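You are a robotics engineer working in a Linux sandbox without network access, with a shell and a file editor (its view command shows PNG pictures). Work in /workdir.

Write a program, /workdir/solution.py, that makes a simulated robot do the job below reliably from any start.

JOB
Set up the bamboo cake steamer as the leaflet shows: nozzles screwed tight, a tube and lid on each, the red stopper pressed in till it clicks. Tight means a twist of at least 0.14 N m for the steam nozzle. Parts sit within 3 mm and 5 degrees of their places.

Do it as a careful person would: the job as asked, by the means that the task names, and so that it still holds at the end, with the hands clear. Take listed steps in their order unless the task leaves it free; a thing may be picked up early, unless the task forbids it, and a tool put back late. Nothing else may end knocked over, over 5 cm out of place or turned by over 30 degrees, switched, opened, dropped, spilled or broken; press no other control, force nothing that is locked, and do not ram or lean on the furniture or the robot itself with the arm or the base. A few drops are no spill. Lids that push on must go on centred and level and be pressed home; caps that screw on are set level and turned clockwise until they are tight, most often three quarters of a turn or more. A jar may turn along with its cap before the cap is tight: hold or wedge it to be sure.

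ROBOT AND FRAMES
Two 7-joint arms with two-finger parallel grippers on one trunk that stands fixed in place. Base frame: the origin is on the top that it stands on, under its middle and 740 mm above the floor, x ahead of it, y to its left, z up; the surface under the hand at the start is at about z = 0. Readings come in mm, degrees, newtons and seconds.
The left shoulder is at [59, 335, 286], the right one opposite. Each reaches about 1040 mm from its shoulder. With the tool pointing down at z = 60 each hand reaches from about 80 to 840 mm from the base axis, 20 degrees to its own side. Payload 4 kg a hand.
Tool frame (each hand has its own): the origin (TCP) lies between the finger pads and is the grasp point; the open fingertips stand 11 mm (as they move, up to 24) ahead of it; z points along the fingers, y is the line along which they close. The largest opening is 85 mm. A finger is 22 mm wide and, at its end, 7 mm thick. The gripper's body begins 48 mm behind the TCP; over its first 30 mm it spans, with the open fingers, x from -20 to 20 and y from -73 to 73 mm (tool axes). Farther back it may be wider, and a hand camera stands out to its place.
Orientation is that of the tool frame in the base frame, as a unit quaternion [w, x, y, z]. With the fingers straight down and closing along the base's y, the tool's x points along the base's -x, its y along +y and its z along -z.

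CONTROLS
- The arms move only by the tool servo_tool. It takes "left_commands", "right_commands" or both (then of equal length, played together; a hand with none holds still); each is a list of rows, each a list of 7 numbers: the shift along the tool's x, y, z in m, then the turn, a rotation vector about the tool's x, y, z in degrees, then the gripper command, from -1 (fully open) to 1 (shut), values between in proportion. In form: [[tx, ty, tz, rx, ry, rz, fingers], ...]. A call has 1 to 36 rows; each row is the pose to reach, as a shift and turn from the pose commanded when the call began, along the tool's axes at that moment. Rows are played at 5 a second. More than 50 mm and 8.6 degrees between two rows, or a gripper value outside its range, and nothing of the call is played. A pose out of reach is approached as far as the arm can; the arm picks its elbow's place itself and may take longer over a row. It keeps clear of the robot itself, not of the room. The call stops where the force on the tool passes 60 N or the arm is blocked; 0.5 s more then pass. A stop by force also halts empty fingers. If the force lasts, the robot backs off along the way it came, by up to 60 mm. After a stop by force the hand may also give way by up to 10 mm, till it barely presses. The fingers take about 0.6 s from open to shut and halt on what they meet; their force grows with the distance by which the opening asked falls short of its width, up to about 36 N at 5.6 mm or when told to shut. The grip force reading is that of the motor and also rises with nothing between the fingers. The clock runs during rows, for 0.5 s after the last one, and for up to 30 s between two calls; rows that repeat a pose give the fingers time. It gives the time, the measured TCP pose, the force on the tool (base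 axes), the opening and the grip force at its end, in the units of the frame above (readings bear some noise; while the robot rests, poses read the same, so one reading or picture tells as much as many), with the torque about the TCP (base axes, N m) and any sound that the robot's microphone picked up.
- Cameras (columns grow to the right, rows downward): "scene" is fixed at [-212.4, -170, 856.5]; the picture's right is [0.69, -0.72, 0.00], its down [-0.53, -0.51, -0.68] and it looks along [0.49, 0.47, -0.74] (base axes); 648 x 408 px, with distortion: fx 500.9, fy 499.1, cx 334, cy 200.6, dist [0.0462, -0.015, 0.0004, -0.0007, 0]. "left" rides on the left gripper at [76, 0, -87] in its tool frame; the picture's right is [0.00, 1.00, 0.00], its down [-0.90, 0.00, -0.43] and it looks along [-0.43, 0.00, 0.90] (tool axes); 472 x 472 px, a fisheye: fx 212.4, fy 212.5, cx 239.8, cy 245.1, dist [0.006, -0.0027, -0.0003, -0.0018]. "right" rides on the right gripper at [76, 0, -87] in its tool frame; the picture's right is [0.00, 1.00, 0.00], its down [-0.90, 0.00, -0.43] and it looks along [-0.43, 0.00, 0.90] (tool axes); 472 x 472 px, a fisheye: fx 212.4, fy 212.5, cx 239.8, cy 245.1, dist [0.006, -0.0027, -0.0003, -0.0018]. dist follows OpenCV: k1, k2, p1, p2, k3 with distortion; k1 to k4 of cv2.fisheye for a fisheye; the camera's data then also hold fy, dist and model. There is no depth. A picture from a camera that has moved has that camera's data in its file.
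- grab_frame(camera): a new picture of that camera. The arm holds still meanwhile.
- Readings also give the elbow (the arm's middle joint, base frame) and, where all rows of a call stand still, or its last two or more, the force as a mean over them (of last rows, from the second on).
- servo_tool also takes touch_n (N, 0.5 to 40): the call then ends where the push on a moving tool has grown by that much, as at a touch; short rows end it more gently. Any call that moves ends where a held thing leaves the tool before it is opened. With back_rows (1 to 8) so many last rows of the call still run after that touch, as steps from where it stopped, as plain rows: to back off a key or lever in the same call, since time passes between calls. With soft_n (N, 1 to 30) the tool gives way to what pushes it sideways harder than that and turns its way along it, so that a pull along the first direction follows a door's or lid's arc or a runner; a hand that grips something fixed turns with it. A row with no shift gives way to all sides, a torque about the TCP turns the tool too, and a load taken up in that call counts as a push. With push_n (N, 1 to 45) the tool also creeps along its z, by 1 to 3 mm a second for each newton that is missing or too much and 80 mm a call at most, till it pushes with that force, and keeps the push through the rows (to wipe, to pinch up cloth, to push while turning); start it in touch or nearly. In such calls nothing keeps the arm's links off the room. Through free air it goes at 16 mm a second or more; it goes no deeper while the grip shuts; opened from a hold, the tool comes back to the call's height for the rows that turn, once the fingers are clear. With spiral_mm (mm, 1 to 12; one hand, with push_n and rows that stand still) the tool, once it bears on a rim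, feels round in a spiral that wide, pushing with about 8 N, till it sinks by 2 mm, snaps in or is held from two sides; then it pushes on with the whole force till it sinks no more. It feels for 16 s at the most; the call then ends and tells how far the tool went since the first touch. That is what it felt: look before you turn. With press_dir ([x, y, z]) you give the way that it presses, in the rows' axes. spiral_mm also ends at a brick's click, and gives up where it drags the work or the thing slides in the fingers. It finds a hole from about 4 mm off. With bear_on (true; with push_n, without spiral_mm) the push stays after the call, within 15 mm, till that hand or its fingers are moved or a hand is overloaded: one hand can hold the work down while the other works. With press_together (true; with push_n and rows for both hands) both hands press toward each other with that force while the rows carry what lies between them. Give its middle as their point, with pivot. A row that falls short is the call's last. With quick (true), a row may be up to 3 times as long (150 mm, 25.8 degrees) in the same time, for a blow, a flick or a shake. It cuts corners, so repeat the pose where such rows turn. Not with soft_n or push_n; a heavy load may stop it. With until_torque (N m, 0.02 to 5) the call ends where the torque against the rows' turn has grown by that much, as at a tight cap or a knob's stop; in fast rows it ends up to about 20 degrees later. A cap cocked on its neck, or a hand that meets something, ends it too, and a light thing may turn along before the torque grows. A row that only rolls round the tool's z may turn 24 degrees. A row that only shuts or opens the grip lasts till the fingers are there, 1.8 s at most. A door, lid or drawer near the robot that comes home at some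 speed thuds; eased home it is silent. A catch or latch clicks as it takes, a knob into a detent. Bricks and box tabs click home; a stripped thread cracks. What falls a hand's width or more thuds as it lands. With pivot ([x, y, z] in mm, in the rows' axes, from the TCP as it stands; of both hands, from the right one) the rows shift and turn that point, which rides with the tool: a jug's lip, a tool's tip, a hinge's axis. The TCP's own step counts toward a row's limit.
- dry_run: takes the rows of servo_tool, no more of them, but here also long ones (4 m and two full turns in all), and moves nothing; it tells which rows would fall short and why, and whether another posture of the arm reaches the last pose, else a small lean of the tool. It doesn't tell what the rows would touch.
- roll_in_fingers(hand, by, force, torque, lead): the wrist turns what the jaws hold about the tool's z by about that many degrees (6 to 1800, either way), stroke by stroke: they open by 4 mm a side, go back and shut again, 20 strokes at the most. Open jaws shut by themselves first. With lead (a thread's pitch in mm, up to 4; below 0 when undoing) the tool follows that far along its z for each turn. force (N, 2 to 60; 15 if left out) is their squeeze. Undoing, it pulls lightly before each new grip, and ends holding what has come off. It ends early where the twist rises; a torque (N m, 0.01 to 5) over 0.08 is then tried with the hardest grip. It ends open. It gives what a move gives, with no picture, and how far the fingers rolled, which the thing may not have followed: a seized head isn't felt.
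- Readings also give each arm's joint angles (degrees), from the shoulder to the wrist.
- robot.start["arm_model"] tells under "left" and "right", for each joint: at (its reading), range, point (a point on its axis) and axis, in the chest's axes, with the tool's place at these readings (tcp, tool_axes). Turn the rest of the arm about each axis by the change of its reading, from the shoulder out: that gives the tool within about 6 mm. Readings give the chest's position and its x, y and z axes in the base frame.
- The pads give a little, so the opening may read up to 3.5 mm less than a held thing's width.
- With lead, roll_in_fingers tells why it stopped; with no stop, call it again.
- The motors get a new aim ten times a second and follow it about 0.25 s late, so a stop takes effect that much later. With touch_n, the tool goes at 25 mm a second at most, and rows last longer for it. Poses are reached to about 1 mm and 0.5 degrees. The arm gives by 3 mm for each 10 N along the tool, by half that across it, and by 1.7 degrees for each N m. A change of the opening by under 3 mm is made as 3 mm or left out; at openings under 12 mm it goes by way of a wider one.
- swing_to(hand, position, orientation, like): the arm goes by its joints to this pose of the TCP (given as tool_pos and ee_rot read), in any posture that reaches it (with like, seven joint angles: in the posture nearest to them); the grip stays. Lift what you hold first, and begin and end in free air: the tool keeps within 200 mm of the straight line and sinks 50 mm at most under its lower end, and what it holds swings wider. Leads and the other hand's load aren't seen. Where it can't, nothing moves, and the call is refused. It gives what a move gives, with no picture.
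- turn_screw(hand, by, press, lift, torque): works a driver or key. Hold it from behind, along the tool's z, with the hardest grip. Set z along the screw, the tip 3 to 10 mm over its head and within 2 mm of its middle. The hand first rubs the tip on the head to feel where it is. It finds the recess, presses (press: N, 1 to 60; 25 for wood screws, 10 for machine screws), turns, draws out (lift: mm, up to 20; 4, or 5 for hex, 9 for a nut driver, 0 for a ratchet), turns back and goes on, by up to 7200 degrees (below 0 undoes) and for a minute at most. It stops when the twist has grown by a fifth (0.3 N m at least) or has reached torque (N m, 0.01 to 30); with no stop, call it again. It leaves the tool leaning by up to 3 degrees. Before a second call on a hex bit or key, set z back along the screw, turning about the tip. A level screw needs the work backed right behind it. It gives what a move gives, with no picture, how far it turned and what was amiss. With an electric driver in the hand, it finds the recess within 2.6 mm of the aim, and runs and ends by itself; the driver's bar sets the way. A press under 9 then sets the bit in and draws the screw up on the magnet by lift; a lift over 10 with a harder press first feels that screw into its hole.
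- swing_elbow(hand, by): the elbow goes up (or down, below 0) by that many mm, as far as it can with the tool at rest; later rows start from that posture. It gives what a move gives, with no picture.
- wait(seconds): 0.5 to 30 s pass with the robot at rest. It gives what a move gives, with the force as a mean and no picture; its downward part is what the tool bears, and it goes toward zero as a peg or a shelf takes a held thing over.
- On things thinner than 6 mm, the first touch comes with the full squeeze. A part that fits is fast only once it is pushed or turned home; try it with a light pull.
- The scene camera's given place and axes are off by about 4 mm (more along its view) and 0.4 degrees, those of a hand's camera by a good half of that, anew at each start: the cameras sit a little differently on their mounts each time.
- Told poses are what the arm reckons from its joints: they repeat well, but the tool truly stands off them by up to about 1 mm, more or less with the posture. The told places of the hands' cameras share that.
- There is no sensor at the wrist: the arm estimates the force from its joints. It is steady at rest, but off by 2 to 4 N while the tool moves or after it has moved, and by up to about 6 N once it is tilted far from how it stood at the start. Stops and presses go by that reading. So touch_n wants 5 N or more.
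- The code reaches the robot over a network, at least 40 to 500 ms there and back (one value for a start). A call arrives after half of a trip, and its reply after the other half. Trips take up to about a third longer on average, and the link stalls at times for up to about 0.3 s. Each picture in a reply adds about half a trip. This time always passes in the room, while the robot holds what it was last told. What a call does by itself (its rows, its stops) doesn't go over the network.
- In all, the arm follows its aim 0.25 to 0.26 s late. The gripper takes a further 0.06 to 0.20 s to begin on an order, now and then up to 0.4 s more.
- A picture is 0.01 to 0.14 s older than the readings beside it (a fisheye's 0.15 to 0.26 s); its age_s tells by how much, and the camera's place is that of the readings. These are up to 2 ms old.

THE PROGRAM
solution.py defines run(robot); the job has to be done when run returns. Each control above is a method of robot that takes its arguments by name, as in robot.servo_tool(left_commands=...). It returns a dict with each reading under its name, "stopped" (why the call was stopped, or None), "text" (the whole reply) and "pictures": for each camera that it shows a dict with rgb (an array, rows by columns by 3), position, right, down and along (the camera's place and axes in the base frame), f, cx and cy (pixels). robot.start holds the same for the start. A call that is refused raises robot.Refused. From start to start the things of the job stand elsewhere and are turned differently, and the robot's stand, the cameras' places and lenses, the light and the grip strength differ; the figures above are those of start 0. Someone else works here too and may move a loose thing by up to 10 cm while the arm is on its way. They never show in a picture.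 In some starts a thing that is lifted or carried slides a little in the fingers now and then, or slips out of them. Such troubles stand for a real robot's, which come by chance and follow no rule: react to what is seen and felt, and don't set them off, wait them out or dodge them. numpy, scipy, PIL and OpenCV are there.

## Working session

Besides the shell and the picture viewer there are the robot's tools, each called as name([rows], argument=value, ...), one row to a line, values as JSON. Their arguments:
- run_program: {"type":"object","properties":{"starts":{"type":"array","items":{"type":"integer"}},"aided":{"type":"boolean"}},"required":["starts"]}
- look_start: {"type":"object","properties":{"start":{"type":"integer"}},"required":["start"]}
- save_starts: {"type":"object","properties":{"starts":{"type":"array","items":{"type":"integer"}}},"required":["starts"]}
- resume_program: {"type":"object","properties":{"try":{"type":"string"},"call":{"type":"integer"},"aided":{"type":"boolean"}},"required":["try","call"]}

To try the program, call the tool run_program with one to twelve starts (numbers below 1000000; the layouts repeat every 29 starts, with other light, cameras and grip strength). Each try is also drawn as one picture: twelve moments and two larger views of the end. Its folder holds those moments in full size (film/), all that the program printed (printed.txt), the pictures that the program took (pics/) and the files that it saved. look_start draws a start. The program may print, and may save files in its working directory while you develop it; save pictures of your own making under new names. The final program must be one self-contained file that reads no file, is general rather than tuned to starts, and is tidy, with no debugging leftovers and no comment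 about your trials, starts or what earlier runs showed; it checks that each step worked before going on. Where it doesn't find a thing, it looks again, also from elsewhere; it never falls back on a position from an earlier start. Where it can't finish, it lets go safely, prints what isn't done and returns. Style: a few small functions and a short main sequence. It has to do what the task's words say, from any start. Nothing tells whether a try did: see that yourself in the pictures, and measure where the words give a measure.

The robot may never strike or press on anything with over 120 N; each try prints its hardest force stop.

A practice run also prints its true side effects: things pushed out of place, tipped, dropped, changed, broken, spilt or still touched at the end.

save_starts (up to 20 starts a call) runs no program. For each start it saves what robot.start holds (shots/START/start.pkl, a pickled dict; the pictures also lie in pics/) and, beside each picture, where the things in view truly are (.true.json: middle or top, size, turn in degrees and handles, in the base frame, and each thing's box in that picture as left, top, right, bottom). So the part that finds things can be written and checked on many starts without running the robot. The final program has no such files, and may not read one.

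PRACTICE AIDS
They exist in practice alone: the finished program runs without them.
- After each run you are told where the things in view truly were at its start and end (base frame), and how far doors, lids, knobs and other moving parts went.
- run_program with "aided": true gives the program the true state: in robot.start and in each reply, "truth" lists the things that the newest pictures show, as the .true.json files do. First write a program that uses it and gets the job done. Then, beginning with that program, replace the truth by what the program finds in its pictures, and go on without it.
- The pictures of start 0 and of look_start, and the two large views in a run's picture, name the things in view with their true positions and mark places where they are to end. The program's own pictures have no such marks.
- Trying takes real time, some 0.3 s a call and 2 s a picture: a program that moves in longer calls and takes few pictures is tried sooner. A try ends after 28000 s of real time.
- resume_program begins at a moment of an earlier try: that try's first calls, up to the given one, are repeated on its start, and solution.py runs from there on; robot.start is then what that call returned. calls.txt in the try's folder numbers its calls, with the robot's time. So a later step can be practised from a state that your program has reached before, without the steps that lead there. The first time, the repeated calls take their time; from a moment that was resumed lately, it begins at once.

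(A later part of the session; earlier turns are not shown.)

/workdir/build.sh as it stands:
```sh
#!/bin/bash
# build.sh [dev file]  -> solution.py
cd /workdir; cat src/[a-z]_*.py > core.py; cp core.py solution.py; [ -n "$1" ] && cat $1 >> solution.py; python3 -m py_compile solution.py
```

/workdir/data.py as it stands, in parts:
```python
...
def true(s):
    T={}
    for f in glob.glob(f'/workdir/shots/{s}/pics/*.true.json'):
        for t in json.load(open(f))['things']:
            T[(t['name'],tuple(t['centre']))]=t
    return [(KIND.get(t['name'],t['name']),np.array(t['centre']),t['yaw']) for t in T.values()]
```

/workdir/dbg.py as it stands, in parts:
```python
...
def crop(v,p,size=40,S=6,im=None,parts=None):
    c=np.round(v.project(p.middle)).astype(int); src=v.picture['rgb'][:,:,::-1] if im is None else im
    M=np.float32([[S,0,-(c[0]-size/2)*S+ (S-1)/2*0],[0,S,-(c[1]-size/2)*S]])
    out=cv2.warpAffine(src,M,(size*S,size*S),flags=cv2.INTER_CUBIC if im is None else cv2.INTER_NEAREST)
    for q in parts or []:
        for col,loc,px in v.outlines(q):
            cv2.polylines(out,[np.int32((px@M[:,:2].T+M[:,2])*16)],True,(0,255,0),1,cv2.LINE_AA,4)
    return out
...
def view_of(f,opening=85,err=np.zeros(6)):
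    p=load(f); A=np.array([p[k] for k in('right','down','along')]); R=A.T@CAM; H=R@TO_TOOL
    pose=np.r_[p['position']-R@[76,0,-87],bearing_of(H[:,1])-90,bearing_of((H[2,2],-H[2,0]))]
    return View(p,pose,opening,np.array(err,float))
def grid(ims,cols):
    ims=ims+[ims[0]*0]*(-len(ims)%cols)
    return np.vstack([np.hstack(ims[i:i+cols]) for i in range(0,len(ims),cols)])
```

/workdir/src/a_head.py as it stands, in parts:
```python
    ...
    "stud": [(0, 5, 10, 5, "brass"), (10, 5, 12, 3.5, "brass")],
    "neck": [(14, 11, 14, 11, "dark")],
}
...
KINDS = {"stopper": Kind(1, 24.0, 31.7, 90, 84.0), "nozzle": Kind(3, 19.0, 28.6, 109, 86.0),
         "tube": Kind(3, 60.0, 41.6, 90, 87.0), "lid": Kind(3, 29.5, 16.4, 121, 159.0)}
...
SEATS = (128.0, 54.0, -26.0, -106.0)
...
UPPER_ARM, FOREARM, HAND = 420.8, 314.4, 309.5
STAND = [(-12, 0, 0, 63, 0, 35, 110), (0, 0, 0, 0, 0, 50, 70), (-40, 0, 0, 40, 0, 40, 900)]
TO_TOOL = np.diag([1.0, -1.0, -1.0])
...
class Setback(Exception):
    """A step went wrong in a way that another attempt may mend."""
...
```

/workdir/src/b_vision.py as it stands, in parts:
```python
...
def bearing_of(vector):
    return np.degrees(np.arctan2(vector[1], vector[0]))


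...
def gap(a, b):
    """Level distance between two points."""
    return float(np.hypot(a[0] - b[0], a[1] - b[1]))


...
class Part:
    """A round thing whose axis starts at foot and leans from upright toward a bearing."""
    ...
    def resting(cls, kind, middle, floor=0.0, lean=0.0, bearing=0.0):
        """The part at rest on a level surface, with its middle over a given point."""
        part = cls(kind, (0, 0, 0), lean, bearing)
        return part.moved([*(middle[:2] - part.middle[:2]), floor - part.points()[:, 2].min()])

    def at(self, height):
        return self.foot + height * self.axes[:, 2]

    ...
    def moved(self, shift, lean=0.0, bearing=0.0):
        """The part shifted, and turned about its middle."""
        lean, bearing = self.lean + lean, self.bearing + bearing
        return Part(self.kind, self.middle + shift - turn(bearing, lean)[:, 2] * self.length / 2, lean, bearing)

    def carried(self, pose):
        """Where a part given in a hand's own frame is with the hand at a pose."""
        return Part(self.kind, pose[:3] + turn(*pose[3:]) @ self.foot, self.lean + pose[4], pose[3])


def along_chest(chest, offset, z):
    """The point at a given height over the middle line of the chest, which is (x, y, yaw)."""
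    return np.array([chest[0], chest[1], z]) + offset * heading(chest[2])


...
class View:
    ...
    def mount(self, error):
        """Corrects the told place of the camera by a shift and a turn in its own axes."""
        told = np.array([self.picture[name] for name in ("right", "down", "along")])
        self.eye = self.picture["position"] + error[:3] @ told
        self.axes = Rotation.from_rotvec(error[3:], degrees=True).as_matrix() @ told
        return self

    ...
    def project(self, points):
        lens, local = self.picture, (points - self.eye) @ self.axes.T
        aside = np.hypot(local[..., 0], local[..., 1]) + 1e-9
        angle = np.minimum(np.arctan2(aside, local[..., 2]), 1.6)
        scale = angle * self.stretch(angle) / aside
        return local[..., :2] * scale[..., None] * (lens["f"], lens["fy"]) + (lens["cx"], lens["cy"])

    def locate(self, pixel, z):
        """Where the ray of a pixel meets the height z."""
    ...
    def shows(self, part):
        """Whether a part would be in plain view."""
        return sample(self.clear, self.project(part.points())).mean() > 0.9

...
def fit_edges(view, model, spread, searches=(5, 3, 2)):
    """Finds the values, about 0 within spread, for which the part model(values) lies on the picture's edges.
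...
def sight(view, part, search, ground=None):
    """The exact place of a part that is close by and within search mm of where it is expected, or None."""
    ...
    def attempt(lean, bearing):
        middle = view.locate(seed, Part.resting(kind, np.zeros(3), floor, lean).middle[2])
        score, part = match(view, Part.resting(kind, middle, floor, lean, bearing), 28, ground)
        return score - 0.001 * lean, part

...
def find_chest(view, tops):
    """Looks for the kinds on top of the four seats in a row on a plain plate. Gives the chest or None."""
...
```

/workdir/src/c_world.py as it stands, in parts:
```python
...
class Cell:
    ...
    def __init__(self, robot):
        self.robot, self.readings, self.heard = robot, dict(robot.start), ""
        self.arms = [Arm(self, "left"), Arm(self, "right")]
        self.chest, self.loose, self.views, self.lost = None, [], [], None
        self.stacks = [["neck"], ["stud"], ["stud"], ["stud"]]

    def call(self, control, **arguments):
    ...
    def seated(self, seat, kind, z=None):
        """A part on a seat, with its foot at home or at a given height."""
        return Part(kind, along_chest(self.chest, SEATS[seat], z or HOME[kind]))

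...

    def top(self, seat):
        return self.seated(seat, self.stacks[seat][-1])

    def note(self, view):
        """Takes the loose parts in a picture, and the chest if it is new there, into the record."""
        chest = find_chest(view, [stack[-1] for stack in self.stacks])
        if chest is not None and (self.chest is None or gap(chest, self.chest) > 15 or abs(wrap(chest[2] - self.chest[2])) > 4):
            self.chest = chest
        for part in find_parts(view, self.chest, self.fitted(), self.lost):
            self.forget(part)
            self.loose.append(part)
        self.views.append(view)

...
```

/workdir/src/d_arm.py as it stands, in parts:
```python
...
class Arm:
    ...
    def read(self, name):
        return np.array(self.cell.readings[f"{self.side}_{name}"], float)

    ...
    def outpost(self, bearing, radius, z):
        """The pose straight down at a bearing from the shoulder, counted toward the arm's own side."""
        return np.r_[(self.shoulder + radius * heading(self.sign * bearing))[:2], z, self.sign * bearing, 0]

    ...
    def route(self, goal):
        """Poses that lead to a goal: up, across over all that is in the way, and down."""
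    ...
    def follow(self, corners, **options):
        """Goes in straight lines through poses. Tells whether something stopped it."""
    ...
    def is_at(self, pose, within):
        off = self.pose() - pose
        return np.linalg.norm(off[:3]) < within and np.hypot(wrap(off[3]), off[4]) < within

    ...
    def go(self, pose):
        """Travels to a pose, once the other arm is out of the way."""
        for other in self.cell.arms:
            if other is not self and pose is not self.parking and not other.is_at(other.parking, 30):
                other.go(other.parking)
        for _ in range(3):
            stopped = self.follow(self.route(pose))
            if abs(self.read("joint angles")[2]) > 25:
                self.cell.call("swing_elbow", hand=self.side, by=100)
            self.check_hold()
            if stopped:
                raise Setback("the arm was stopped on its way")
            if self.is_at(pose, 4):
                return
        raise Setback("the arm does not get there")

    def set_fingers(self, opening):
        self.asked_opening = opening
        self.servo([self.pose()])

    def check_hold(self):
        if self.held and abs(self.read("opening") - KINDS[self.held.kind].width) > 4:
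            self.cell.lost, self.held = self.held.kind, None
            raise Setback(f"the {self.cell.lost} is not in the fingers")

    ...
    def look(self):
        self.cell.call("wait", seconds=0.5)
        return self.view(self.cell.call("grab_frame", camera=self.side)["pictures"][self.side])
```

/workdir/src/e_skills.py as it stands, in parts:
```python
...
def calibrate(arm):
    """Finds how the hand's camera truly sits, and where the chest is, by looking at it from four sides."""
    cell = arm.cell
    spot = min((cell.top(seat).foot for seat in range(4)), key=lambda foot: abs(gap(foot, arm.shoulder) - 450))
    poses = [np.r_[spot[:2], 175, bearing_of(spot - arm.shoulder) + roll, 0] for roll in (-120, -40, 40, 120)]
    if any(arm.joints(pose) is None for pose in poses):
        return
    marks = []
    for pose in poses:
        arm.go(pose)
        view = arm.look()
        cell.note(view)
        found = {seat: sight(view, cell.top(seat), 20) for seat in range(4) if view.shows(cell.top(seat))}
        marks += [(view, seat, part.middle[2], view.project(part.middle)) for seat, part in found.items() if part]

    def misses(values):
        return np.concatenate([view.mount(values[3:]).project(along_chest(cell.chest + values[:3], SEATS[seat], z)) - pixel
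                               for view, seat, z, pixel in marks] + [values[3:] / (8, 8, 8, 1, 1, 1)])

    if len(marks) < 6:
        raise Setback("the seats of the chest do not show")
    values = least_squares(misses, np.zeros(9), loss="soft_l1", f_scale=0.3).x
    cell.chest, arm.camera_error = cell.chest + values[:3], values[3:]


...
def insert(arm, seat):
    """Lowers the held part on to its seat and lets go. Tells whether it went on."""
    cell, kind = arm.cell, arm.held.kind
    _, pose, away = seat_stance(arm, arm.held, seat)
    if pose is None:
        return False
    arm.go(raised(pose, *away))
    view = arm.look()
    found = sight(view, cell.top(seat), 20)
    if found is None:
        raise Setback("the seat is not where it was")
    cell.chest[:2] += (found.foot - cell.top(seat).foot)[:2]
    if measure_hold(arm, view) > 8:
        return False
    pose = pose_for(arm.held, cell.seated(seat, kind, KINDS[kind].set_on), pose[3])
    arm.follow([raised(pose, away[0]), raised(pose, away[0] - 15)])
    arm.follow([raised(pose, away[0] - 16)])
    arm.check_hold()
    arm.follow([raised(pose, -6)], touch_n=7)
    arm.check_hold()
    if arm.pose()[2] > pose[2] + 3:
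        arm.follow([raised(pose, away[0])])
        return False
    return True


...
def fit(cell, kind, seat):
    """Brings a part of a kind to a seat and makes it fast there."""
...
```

```bash
cd /workdir; sed -i 's/^SEATS = .*/SEATS = (127.0, 53.0, -29.0, -111.0)/' src/a_head.py; ./build.sh; cat > t5.py <<'EOF'
from dbg import *; import glob
np.set_printoptions(precision=2,suppress=True,linewidth=200)
G=sorted(glob.glob('runs/010_start24/pics/*.png'))
sets=[(G[3:7]+G[0:1],24),(G[7:11]+G[1:2],24),(sorted(glob.glob('runs/003_start0/pics/*_left.png')),0)]
marks=[]; CH={24:(445,145,-98),0:(375,278,-96)}; pm=[]
for g,(F,s0) in enumerate(sets):
  for f in F:
    v=view_of(f); chest=CH[s0]
    for s,k in enumerate(['neck']+['stud']*3):
        p=Part(k,along_chest(chest,SEATS[s],81))
        if v.shows(p):
            q=sight(v,p,20)
            if q: marks.append((v,g,s0==0,s,v.project(q.at(14 if s==0 else 6))))
    for k,c,y in true(s0):
        if k in KINDS:
            p=Part.resting(k,c)
            if v.shows(p) and gap(c,v.eye)<1.1*v.eye[2]:
                q=sight(v,p,15,'table')
                if q: pm.append((v,g,p,v.project(q.middle)))
def res(x,free=1):
    out=[]
    for v,g,ci,s,px in marks:
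        chest=np.array([(445,145,-98),(375,278,-96)][ci])+x[3*ci:3*ci+3]
        off=SEATS[s]+[x[24],x[25],0,-x[26]][s]; z=(95+x[27] if s==0 else 87+x[28])
        out.append(v.mount(x[6+6*g:12+6*g]).project(along_chest(chest,off,z))-px)
    for v,g,p,px in pm: out.append((v.mount(x[6+6*g:12+6*g]).project(p.middle)-px)*.5)
    return np.r_[np.concatenate(out),x[6:24]/np.tile([8,8,8,1,1,1],3),x[24:27]/(30 if free else .01),x[27:]/30]
for free in (0,1):
    o=least_squares(res,np.zeros(29),loss='soft_l1',f_scale=.3,args=(free,)); x=o.x
    print(len(marks),len(pm),x[:6],x[6:12],x[12:18],x[18:24],x[24:],np.percentile(abs(o.fun[:2*len(marks)]),[50,90,100]))
r=o.fun[2*len(marks):2*len(marks)+2*len(pm)].reshape(-1,2)*2
for (v,g,p,px),e in zip(pm,r): print(g,p.kind,(v.mount(x[6+6*g:12+6*g]).locate(px,p.middle[2])-p.middle)[:2].round(1),round(gap(p.middle,v.eye)),round(v.eye[2]),end=' | ')
EOF
python3 t5.py
```

```text
56 69 [-0.58  1.46  0.35  0.45  0.97 -0.12] [-0.77 -0.22 -1.15  0.15 -0.01 -0.02] [ 1.41  0.67  3.39  0.28 -0.2  -0.32] [ 2.12  3.87 -0.51  0.04 -0.29 -0.27] [ 0.   -0.    0.   -2.27 -0.24] [0.26 0.57 1.05]
56 69 [-0.56  1.63  0.35  0.54  1.02 -0.11] [-0.86 -0.45 -1.32  0.19 -0.04 -0.02] [ 1.44  0.43  3.34  0.31 -0.2  -0.31] [ 2.    3.78 -0.51  0.05 -0.32 -0.28] [ 0.46  0.03  0.17 -2.68 -0.48] [0.24 0.55 1.02]
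0 nozzle [0.1 0.6] 137 263 | 0 nozzle [0.1 1.4] 126 263 | 0 stopper [-1.5 -0.1] 179 263 | 0 lid [-0.7  1.1] 220 262 | 0 nozzle [0.3 0.5] 231 262 | 0 nozzle [0.5 1. ] 189 262 | 0 lid [-1.6  0.8] 282 264 | 0 nozzle [-0.4  0.8] 283 264 | 0 nozzle [0.1 1.2] 269 264 | 0 nozzle [-0.6  0.9] 234 263 | 0 stopper [-1.3  0.1] 182 263 | 0 tube [-1.3  0.4] 134 386 | 0 tube [-0.4 -0.1] 214 386 | 0 lid [0.2 2.5] 420 386 | 0 lid [-2.5  0.1] 142 386 | 0 nozzle [-0.   0.8] 277 386 | 0 nozzle [0.2 1.5] 338 386 | 0 nozzle [-1.5 -0.9] 213 386 | 0 stopper [-0.8 -0.2] 155 386 | 1 lid [-2.   0.6] 271 261 | 1 lid [-2.5  0.3] 165 261 | 1 nozzle [-2.5  0.5] 238 261 | 1 nozzle [-2.1  0.2] 166 261 | 1 tube [-1.4 -0.6] 237 259 | 1 nozzle [-3.4  1. ] 271 259 | 1 nozzle [-2.9  0.4] 228 259 | 1 nozzle [-1.3  0.6] 207 259 | 1 nozzle [-1.9  0.4] 199 259 | 1 stopper [-0.9 -0.4] 209 259 | 1 lid [-1.3  1.6] 170 259 | 1 tube [-1.3  0.4] 249 259 | 1 nozzle [-0.6  0.6] 126 259 | 1 nozzle [-1.2  0.8] 105 259 | 1 lid [-0.6  0.9] 207 448 | 1 lid [-0.8  0.8] 102 448 | 1 tube [-0.6  0.1] 137 448 | 1 lid [-1.3  1.1] 468 448 | 1 nozzle [-0.  -0.1] 195 448 | 1 nozzle [-1.9  0.4] 109 448 | 1 stopper [-0.7  0.1] 294 448 | 2 tube [-0.7  0.4] 82 452 | 2 tube [-0.8 -0.2] 204 452 | 2 lid [-0.1 -0.7] 320 452 | 2 lid [0.1 0.8] 348 452 | 2 nozzle [-1.4 -0.5] 94 452 | 2 nozzle [-1.5 -0.8] 101 452 | 2 stopper [-0.1 -0.6] 272 452 | 2 nozzle [ 0.9 -0.1] 323 332 | 2 tube [0.  0.4] 266 282 | 2 lid [ 0.5 -0.6] 175 282 | 2 lid [0.6 0.2] 167 282 | 2 nozzle [ 0.2 -1. ] 142 282 | 2 nozzle [0.3 0.2] 241 282 | 2 stopper [ 0.4 -0.1] 105 282 | 2 lid [ 0.  -0.2] 94 242 | 2 nozzle [-0.1  0.6] 255 242 | 2 stopper [-0.5  0.3] 91 242 | 2 lid [1.5 1.4] 200 243 | 2 nozzle [ 0.7 -1. ] 121 243 | 2 stopper [1.3 0.8] 134 243 | 2 nozzle [-1.4 -0.1] 52 186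 | 2 nozzle [-0.3 -0.9] 83 186 | 2 tube [-0.6  0.3] 74 201 | 2 nozzle [ 0.  -0.1] 140 201 | 2 nozzle [0.5 0.8] 55 201 | 2 lid [-0.5 -0. ] 115 187 | 2 lid [ 0.2 -0.5] 21 187 | 2 lid [0.1 0. ] 91 187 | 2 stopper [-0.   0.2] 55 187 | 
```

```bash
cd /workdir; python3 - <<'EOF'
s=open('src/a_head.py').read()
s=s.replace('''"neck": [(14, 11, 14, 11, "dark")]''','''"neck": [(11.5, 11, 11.5, 11, "dark")]''')
s=s.replace('''STAND = [(-12, 0, 0, 63, 0, 35, 110), (0, 0, 0, 0, 0, 50, 70), (-40, 0, 0, 40, 0, 40, 900)]''','''STAND = [(-12, 0, 0, 87, 25, 0, 100), (0, 0, 0, 0, 0, 45, 90), (-40, 0, 0, 40, 0, 25, 900)]''')
open('src/a_head.py','w').write(s)
s=open('src/c_world.py').read()
a=s.index('        chest = find_chest('); b=s.index('        for part in find_parts')
s=s[:a]+'''        if self.chest is None:
            self.chest = find_chest(view, self.tops())
'''+s[b:]
s=s.replace("and the chest if it is new there, into","and the chest if it isn't known, into")
s=s.replace('''    def top(self, seat):
        return self.seated(seat, self.stacks[seat][-1])
''','''    def tops(self):
        return [stack[-1] for stack in self.stacks]

    def top(self, seat):
        return self.seated(seat, self.tops()[seat])
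''')
s=s.replace('''        self.chest, self.loose,''','''        self.working = self.arms[0]
        self.chest, self.loose,''')
open('src/c_world.py','w').write(s)
s=open('src/d_arm.py').read()
a=s.index('        for _ in range(3):\n            stopped'); b=s.index('    def set_fingers')
s=s[:a]+'''        self.cell.working = self
        for _ in range(3):
            stopped = self.follow(self.route(pose))
            self.check_hold()
            if stopped or np.linalg.norm(self.read("contact_force")) > 9:
                raise Setback("the arm met something on its way")
            if abs(self.read("joint angles")[2]) > 30:
                self.cell.call("swing_elbow", hand=self.side, by=100)
            if self.is_at(pose, 4):
                return
        raise Setback("the arm does not get there")

'''+s[b:]
open('src/d_arm.py','w').write(s)
s=open('src/e_skills.py').read()
s=s.replace('''    if len(marks) < 6:
        raise Setback("the seats of the chest do not show")
    values = least_squares(misses, np.zeros(9), loss="soft_l1", f_scale=0.3).x
    cell.chest, arm.camera_error = cell.chest + values[:3], values[3:]
''','''    fit = least_squares(misses, np.zeros(9), loss="soft_l1", f_scale=0.3) if len(marks) > 5 else None
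    if fit is None or np.percentile(np.abs(fit.fun), 75) > 1:
        find_chest_again(arm)
    cell.chest, arm.camera_error = cell.chest + fit.x[:3], fit.x[3:]


def find_chest_again(arm):
    """Looks for the chest from high over where it was, and gives up the present attempt."""
    cell = arm.cell
    way = along_chest(cell.chest, 0, 0) - arm.shoulder
    arm.go(arm.outpost(arm.sign * bearing_of(way), np.clip(np.hypot(*way[:2]) - 40, 300, 560), 330))
    chest = find_chest(arm.look(), cell.tops())
    cell.chest = cell.chest if chest is None else chest
    raise Setback("the chest is not where it was")
''')
s=s.replace('''        raise Setback("the seat is not where it was")''','''        find_chest_again(arm)''')
open('src/e_skills.py','w').write(s)
EOF
./build.sh dev.py; python3 t_plan.py | grep -n "NO"
```

```text
28:27  r l l r r l r r-10 l NONE(lid,[102. -14.  17.]) 2.8s
```

run_program(starts=[24], aided=true)

```text
start 24: the program ran to its end; ended at 288 s after 178 calls; force stops 0; side effects: none; picture: runs/011_start24/film.png
truly, at the start (base frame, mm): steam chest middle [445.0, 145.0, 48.0], turned -98.0 degrees; bamboo tube middle [362.0, 432.0, 40.0], turned -11.0 degrees; tube lid middle [180.0, -117.0, 17.0], turned 41.0 degrees; bamboo tube middle [191.0, 404.0, 40.0], turned 38.0 degrees; tube lid middle [290.0, -112.0, 17.0], turned -14.0 degrees; bamboo tube middle [420.0, -197.0, 40.0], turned -164.0 degrees; tube lid middle [486.0, 390.0, 17.0], turned 85.0 degrees; steam nozzle middle [233.0, 62.0, 14.0], turned -132.0 degrees; steam nozzle middle [279.0, -25.0, 14.0], turned -83.0 degrees; steam nozzle middle [357.0, 510.0, 14.0], turned -11.0 degrees; filler stopper middle [257.0, 201.0, 15.0], turned -87.0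 degrees; leaflet middle [692.0, 45.0, 133.0], turned -90.0 degrees; grated palm sugar jar middle [710.0, 470.0, 55.0], turned -96.0 degrees
truly, at the end (base frame, mm): steam chest middle [445.0, 145.0, 48.0], turned -98.0 degrees; bamboo tube middle [362.0, 432.0, 40.0], turned -11.0 degrees; tube lid middle [180.0, -117.0, 17.0], turned 41.0 degrees; bamboo tube middle [191.0, 404.0, 40.0], turned 38.0 degrees; tube lid middle [290.0, -112.0, 17.0], turned -14.0 degrees; bamboo tube middle [420.0, -197.0, 40.0], turned -164.0 degrees; tube lid middle [486.0, 390.0, 17.0], turned 85.0 degrees; steam nozzle middle [233.0, 62.0, 14.0], turned -132.0 degrees; steam nozzle middle [279.0, -25.0, 14.0], turned -83.0 degrees; steam nozzle middle [357.0, 510.0, 14.0], turned -11.0 degrees; filler stopper middle [421.0, -101.0, 15.0], turned 134.0 degrees; leaflet middle [692.0, 45.0, 133.0], turned -90.0 degrees; grated palm sugar jar middle [710.0, 470.0, 55.0], turned -96.0 degrees; kopitiam cup middle [697.0, -432.0, 33.0], turned -60.0 degrees; coarse rice flour box middle [730.0, 600.0, 80.0], turned -82.0 degrees
#166 272.8 r servo_t right=7 [ 450.1  -18.4  150.3 -240.3    0.1] F[ 1.2 -0.1  1.9] Tz-0.10 o32.0 J[34 35 -8 89  5 56 77]  
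  #168 pic right
    sight neck at [427.6  20.5  86.8] score 0.99 q 0.98 -> [-0.4 -0.1  0. ] (0.0, -20) 
    measure_hold: slid 5.9 values [-2.8 -4.7  1.3] q 1.00 held [ -3.1   0.  -40.9] 1 model [451.5 -20.9 123.8] true [451.0, -19.0, 129.0] tilt 0 z [114.0, 143.0] cpu 0.0
  #169 275.6 r servo_t right=3 [ 425.5   22.5  140.3 -239.7   -1.1] F[0.3 0.8 2. ] Tz-0.13 o32.0 J[38 36 -9 88  5 56 73]  
  #170 276.5 r servo_t right=1 [ 427.3   22.3  139.4 -239.7   -1.1] F[1.9 1.1 1.7] Tz-0.12 o32.0 J[38 37 -9 88  5 56 73]  
  #171 278.0 r servo_t right=1 touch=7 [ 426.3   21.9  130.8 -240.2   -1.5] F[-0.3  0.3  4. ] Tz-0.04 o32.0 J[37 37 -9 89  5 54 73] stopped in row 1 (right hand): the force on the tool changed by as much as was asked; the  
  #172 278.9 r servo_t right=1 [ 426.2   21.6  155.6 -240.2   -1.5] F[1.3 2.2 2.2] Tz-0.10 o32.0 J[37 35 -9 87  5 58 73]  
    insert: False cpu 0.1
  #174 pic right
    measure_hold: slid 4.9 values [ 3.3  3.1 -1.3] q 0.77 held [  0.6   0.  -37.8] 0 model [425.6  22.7 132.3] true [427.0, 22.0, 134.0] tilt 2 z [119.0, 149.0] cpu 0.0
  #175 282.9 r servo_t right=7 [ 420.3 -100.7   62.8 -269.7    0.2] F[ 0.4 -0.5  1.5] Tz-0.08 o32.0 J[ 31  36  -2 109   2  36  56]  
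  #176 285.1 r servo_t right=1 touch=6 [ 420.1 -100.4   36.    89.8   -0.1] F[0.  1.  2.7] Tz-0.07 o32.0 J[ 32  39   0 110   0  31  57] stopped in row 1 (right hand): the force on the tool changed by as much as was asked; the  
  #177 286.4 r servo_t right=1 [ 420.1 -100.4   35.9   89.8   -0.1] F[0.3 1.1 2.2] Tz-0.09 o53.6 J[ 32  39   0 110   0  31  57]  
  #178 287.7 r servo_t right=2 [ 420.3 -100.1  116.3   89.8   -0.2] F[ 2.1 -0.1  0.9] Tz-0.15 o53.6 J[ 32  30  -1 106   1  44  57]  
Traceback (most recent call last):
  File "solution.py", line 940, in run
    try: _run(robot)
         ~~~~^^^^^^^
  File "solution.py", line 884, in run
    fit(cell, kind, seat)
    ~~~^^^^^^^^^^^^^^^^^^
  File "solution.py", line 936, in fit
    print(f"== {kind} seat {seat} clock {cell.readings['clock']} real {_time.time() - _S['t0']:.0f}"); return _fit(cell, kind, seat)
                                                                                                              ~~~~^^^^^^^^^^^^^^^^^^
  File "solution.py", line 870, in fit
    raise Unfinished(f"the {kind} does not go on")
<run_path>.Unfinished: the stopper does not go on

calls 178 real 251
```

```bash
cd /workdir; grep -E "calibrate|measure_hold|sight stopper|choose" runs/011_start24/printed.txt | cut -c1-220 | head -24; grep -n -A22 "== stopper" runs/011_start24/printed.txt | cut -c1-200; ls runs/011_start24/pics | grep png | tr '\n' ' '
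```

```text
    calibrate: left err [-0.69, 0.35, -1.15, -0.02, 0.01, -0.02] chest [444.5 146.6 -97.6] cpu 1.2
    calibrate: right err [1.24, 1.81, 3.99, -0.02, -0.24, -0.09] chest [443.7 146.2 -97.4] cpu 1.2
    choose: stopper [249.9 201.1  14.5] lean 0.0 right held lean 0 pose [249.9 201.1  36.  165.   -0. ] cpu 0.3
    sight stopper at [254.8 200.2  14.5] score 0.98 q 1.00 -> [0.1 0.4 0. ] (0.0, -16) true [257.0, 201.0, 15.0] tilt 0 z [0.0, 29.0]
    measure_hold: slid 6.6 values [-3.4 -5.3  1.2] q 1.00 held [ -4.2   0.  -41.6] 1 model [450.5 -21.9 124.4] true [450.0, -19.0, 130.0] tilt 0 z [115.0, 144.0] cpu 0.0
    measure_hold: slid 5.4 values [ 3.3  3.8 -1.1] q 0.84 held [ -0.6   0.  -37.8] 0 model [425.3  24.4 133.2] true [426.0, 24.0, 135.0] tilt 1 z [120.0, 150.0] cpu 0.0
    choose: stopper [ 420.  -100.    14.5] lean 0.0 right held lean 0 pose [ 420. -100.   36.   90.    0.] cpu 0.4
    sight stopper at [419.6 -99.9  14.5] score 0.96 q 0.99 -> [ 0.4 -0.3  0. ] (0.0, 17) true [422.0, -100.0, 15.0] tilt 0 z [0.0, 29.0]
    measure_hold: slid 6.1 values [-2.8 -4.9  1.5] q 1.00 held [ -3.1   0.  -40.8] 1 model [451.  -20.3 124.6] true [450.0, -18.0, 130.0] tilt 2 z [114.0, 145.0] cpu 0.0
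    measure_hold: slid 5.3 values [ 3.4  3.6 -1.2] q 0.79 held [  0.6   0.  -37.3] 0 model [424.8  22.8 132.3] true [426.0, 22.0, 134.0] tilt 2 z [119.0, 149.0] cpu 0.0
    choose: stopper [ 420.  -100.    14.5] lean 0.0 right held lean 0 pose [ 420. -100.   36.   90.    0.] cpu 0.4
    sight stopper at [ 420.1 -100.2   14.5] score 0.95 q 0.99 -> [-0.3 -0.1  0. ] (0.0, -17) true [422.0, -100.0, 15.0] tilt 0 z [0.0, 29.0]
    measure_hold: slid 4.9 values [-2.2 -4.   1.2] q 1.00 held [ -2.1   0.  -40.1] 1 model [426.7 -26.7 124.5] true [428.0, -24.0, 128.0] tilt 0 z [114.0, 143.0] cpu 0.0
    measure_hold: slid 5.0 values [ 3.5  3.  -1.1] q 0.79 held [  1.7   0.  -37. ] 0 model [426.9  24.1 132.5] true [428.0, 23.0, 133.0] tilt 1 z [118.0, 148.0] cpu 0.0
    choose: stopper [ 420.  -100.    14.5] lean 0.0 right held lean 0 pose [ 420. -100.   36.   90.    0.] cpu 0.4
    sight stopper at [ 419.  -100.9   14.5] score 0.96 q 1.00 -> [0.2 0.5 0. ] (0.0, 16) true [421.0, -101.0, 15.0] tilt 0 z [0.0, 29.0]
    measure_hold: slid 6.6 values [-3.2 -5.4  1.4] q 1.00 held [ -3.6   0.  -41.6] 1 model [449.9 -21.  123.8] true [449.0, -18.0, 129.0] tilt 0 z [114.0, 144.0] cpu 0.0
    measure_hold: slid 5.8 values [ 3.8  3.8 -1.4] q 0.80 held [  0.6   0.  -37.8] -0 model [425.4  23.4 133.1] true [426.0, 23.0, 134.0] tilt 2 z [119.0, 150.0] cpu 0.0
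    choose: stopper [ 420.  -100.    14.5] lean 0.0 right held lean 0 pose [ 420. -100.   36.   90.    0.] cpu 0.4
    sight stopper at [ 419.9 -100.6   14.5] score 0.96 q 1.00 -> [0.4 0.3 0. ] (0.0, 16) true [422.0, -101.0, 15.0] tilt 0 z [0.0, 29.0]
    measure_hold: slid 6.7 values [-3.7 -5.2  1.4] q 1.00 held [ -4.6   0.  -41.4] 1 model [451.3 -22.4 123.3] true [451.0, -20.0, 129.0] tilt 0 z [114.0, 143.0] cpu 0.0
    measure_hold: slid 5.4 values [ 3.8  3.6 -0.4] q 0.78 held [ -0.6   0.  -37.8] 1 model [425.8  22.9 132.9] true [427.0, 22.0, 134.0] tilt 2 z [120.0, 149.0] cpu 0.0
    choose: stopper [ 420.  -100.    14.5] lean 0.0 right held lean 0 pose [ 420. -100.   36.   90.    0.] cpu 0.4
    sight stopper at [ 419.3 -100.3   14.5] score 0.96 q 1.00 -> [0.  0.5 0. ] (0.0, 15) true [421.0, -100.0, 15.0] tilt 0 z [0.0, 29.0]
66:== stopper seat 0 clock 77.8 real 57
67-    choose: stopper [249.9 201.1  14.5] lean 0.0 right held lean 0 pose [249.9 201.1  36.  165.   -0. ] cpu 0.3
68-  #35 81.9 r servo_t right=10 [ 250.3  201.3  113.6 -195.2    0.3] F[ 1.2 -0.2  1.7] Tz-0.25 o54.1 J[65 45 -9 76  8 59 89]  
69-  #37 pic right
70-    find_parts: [('stopper', 255, 200), ('nozzle', 232, 61), ('nozzle', 278, -25), ('lid', 290, -112), ('lid', 181, -116)] cpu 0.2
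71-    sight stopper at [254.8 200.2  14.5] score 0.98 q 1.00 -> [0.1 0.4 0. ] (0.0, -16) true [257.0, 201.0, 15.0] tilt 0 z [0.0, 29.0]
72-  #38 87.9 r servo_t right=4 touch=9 [ 254.1  200.3   36.4 -211.    -0. ] F[ 1.3 -0.5  1.4] Tz-0.07 o54.1 J[67 51 -5 79  5 50 76]  
73-  #39 89.3 r servo_t right=1 [ 254.5  200.6   36.3 -210.9   -0.3] F[0.1 1.1 1.6] Tz-0.15 o31.2 J[67 51 -5 80  5 49 76]  
74-  #40 92.2 r servo_t right=11 [ 448.7  -18.8  151.4 -240.1    0.3] F[0.5 0.7 1.2] Tz-0.08 o31.2 J[40 34  1 90 -1 56 82]  
75-  #42 pic right
76-    sight neck at [427.3  20.2  86.8] score 0.99 q 1.00 -> [0.2 0.2 0. ] (0.0, -21) 
77-    measure_hold: slid 6.6 values [-3.4 -5.3  1.2] q 1.00 held [ -4.2   0.  -41.6] 1 model [450.5 -21.9 124.4] true [450.0, -19.0, 130.0] tilt 0 z [115.0, 144.0] cpu 0.0
78-  #43 95.0 r servo_t right=3 [ 426.4   23.2  140.9 -240.1   -1.3] F[ 0.7 -0.1  2. ] Tz-0.11 o31.2 J[44 36  2 88 -3 56 79]  
79-  #44 95.9 r servo_t right=1 [ 425.8   24.1  140.8 -240.2   -1.5] F[0.2 1.2 1.7] Tz-0.10 o31.2 J[44 36  2 88 -3 55 79]  
80-  #45 97.4 r servo_t right=1 touch=7 [ 426.3   21.9  130.4 -240.    -1.3] F[1.9 0.6 2.1] Tz0.01 o31.2 J[44 36  1 89 -2 54 79] stopped in row 1 (right hand): the force on the tool changed by as much
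81-  #46 98.3 r servo_t right=1 [ 425.2   24.4  156.1 -240.    -1.2] F[ 1.3 -0.3  1. ] Tz-0.07 o31.2 J[44 35  1 87 -2 58 78]  
82-    insert: False cpu 0.1
83-  #48 pic right
84-    measure_hold: slid 5.4 values [ 3.3  3.8 -1.1] q 0.84 held [ -0.6   0.  -37.8] 0 model [425.3  24.4 133.2] true [426.0, 24.0, 135.0] tilt 1 z [120.0, 150.0] cpu 0.0
85-  #49 102.1 r servo_t right=7 [ 420.4 -100.    62.1 -269.8   -0. ] F[0.9 1.6 2.1] Tz-0.21 o31.2 J[ 38  36   8 109  -8  36  65]  
86-  #50 104.3 r servo_t right=1 touch=6 [ 420.7  -98.7   36.1 -269.8   -0. ] F[0.4 0.4 2.6] Tz-0.11 o31.2 J[ 37  39   7 110  -8  32  66] stopped in row 1 (right hand): the force on the tool changed b
87-  #51 105.9 r servo_t right=1 [ 420.7  -98.7   36.1 -269.8   -0. ] F[0.4 0.6 2. ] Tz-0.09 o54.1 J[ 37  39   7 110  -8  32  66]  
88-  #52 107.0 r servo_t right=2 [ 419.6  -99.1  116.3 -269.8   -0.1] F[1.5 0.9 1.7] Tz-0.10 o54.1 J[ 39  29   8 107  -6  43  63]  
000_left.png 000_right.png 000_scene.png 010_left.png 014_left.png 018_left.png 023_left.png 030_right.png 035_right.png 040_right.png 045_right.png 049_right.png 056_right.png 063_right.png 071_right.png 077_right.png 084_right.png 093_right.png 099_right.png 105_right.png 113_right.png 119_right.png 126_right.png 134_right.png 140_right.png 146_right.png 154_right.png 160_right.png 166_right.png 174_right.png 180_right.png 186_right.png 194_right.png 200_right.png 206_right.png 
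```

```bash
cd /workdir; ./build.sh; cat > t8.py <<'EOF'
from dbg import *
np.set_printoptions(precision=1,suppress=True,linewidth=200)
ER=[1.4,1.0,3.6,.15,-.22,-.2]; ims=[]
for f,k,w,z in(('006_start24/pics/012','stopper',31.7,27.6),('006_start24/pics/047','nozzle',29.1,29.1),('006_start24/pics/075','lid',16.4,39.3),('006_start24/pics/102','tube',41.6,71.2),('011_start24/pics/056','stopper',31.2,36.3),('011_start24/pics/063','stopper',31.2,36.3)):
    v=view_of(f'runs/{f}_right.png',w,ER); held=Part(k,(0,0,-z))
    model=lambda x: held.moved([x[0],0,x[1]],lean=x[2]).carried(v.pose)
    x,q=fit_edges(v,model,(3,4,4),(8,5,3,2)); print(k,x,q); p=model(np.zeros(3))
    n=100 if k!='tube' else 150
    ims.append(cv2.resize(crop(v,p,n,parts=[p]),(460,460),interpolation=cv2.INTER_AREA))
cv2.imwrite('pics/t.png',grid(ims,3))
EOF
python3 t8.py
```

```text
stopper [ 1.1 -2.1  3.2] 0.9824561403508771
nozzle [ 0.3 -1.8 14.6] 1.0
lid [ -0.9  -7.7 -14.9] 0.6818181818181818
tube [ 2.3 -1.8  0.3] 0.8951612903225806
stopper [-2.9 -4.5  1.3] 1.0
stopper [ 0.5 -1.   0.1] 0.7619047619047619
```

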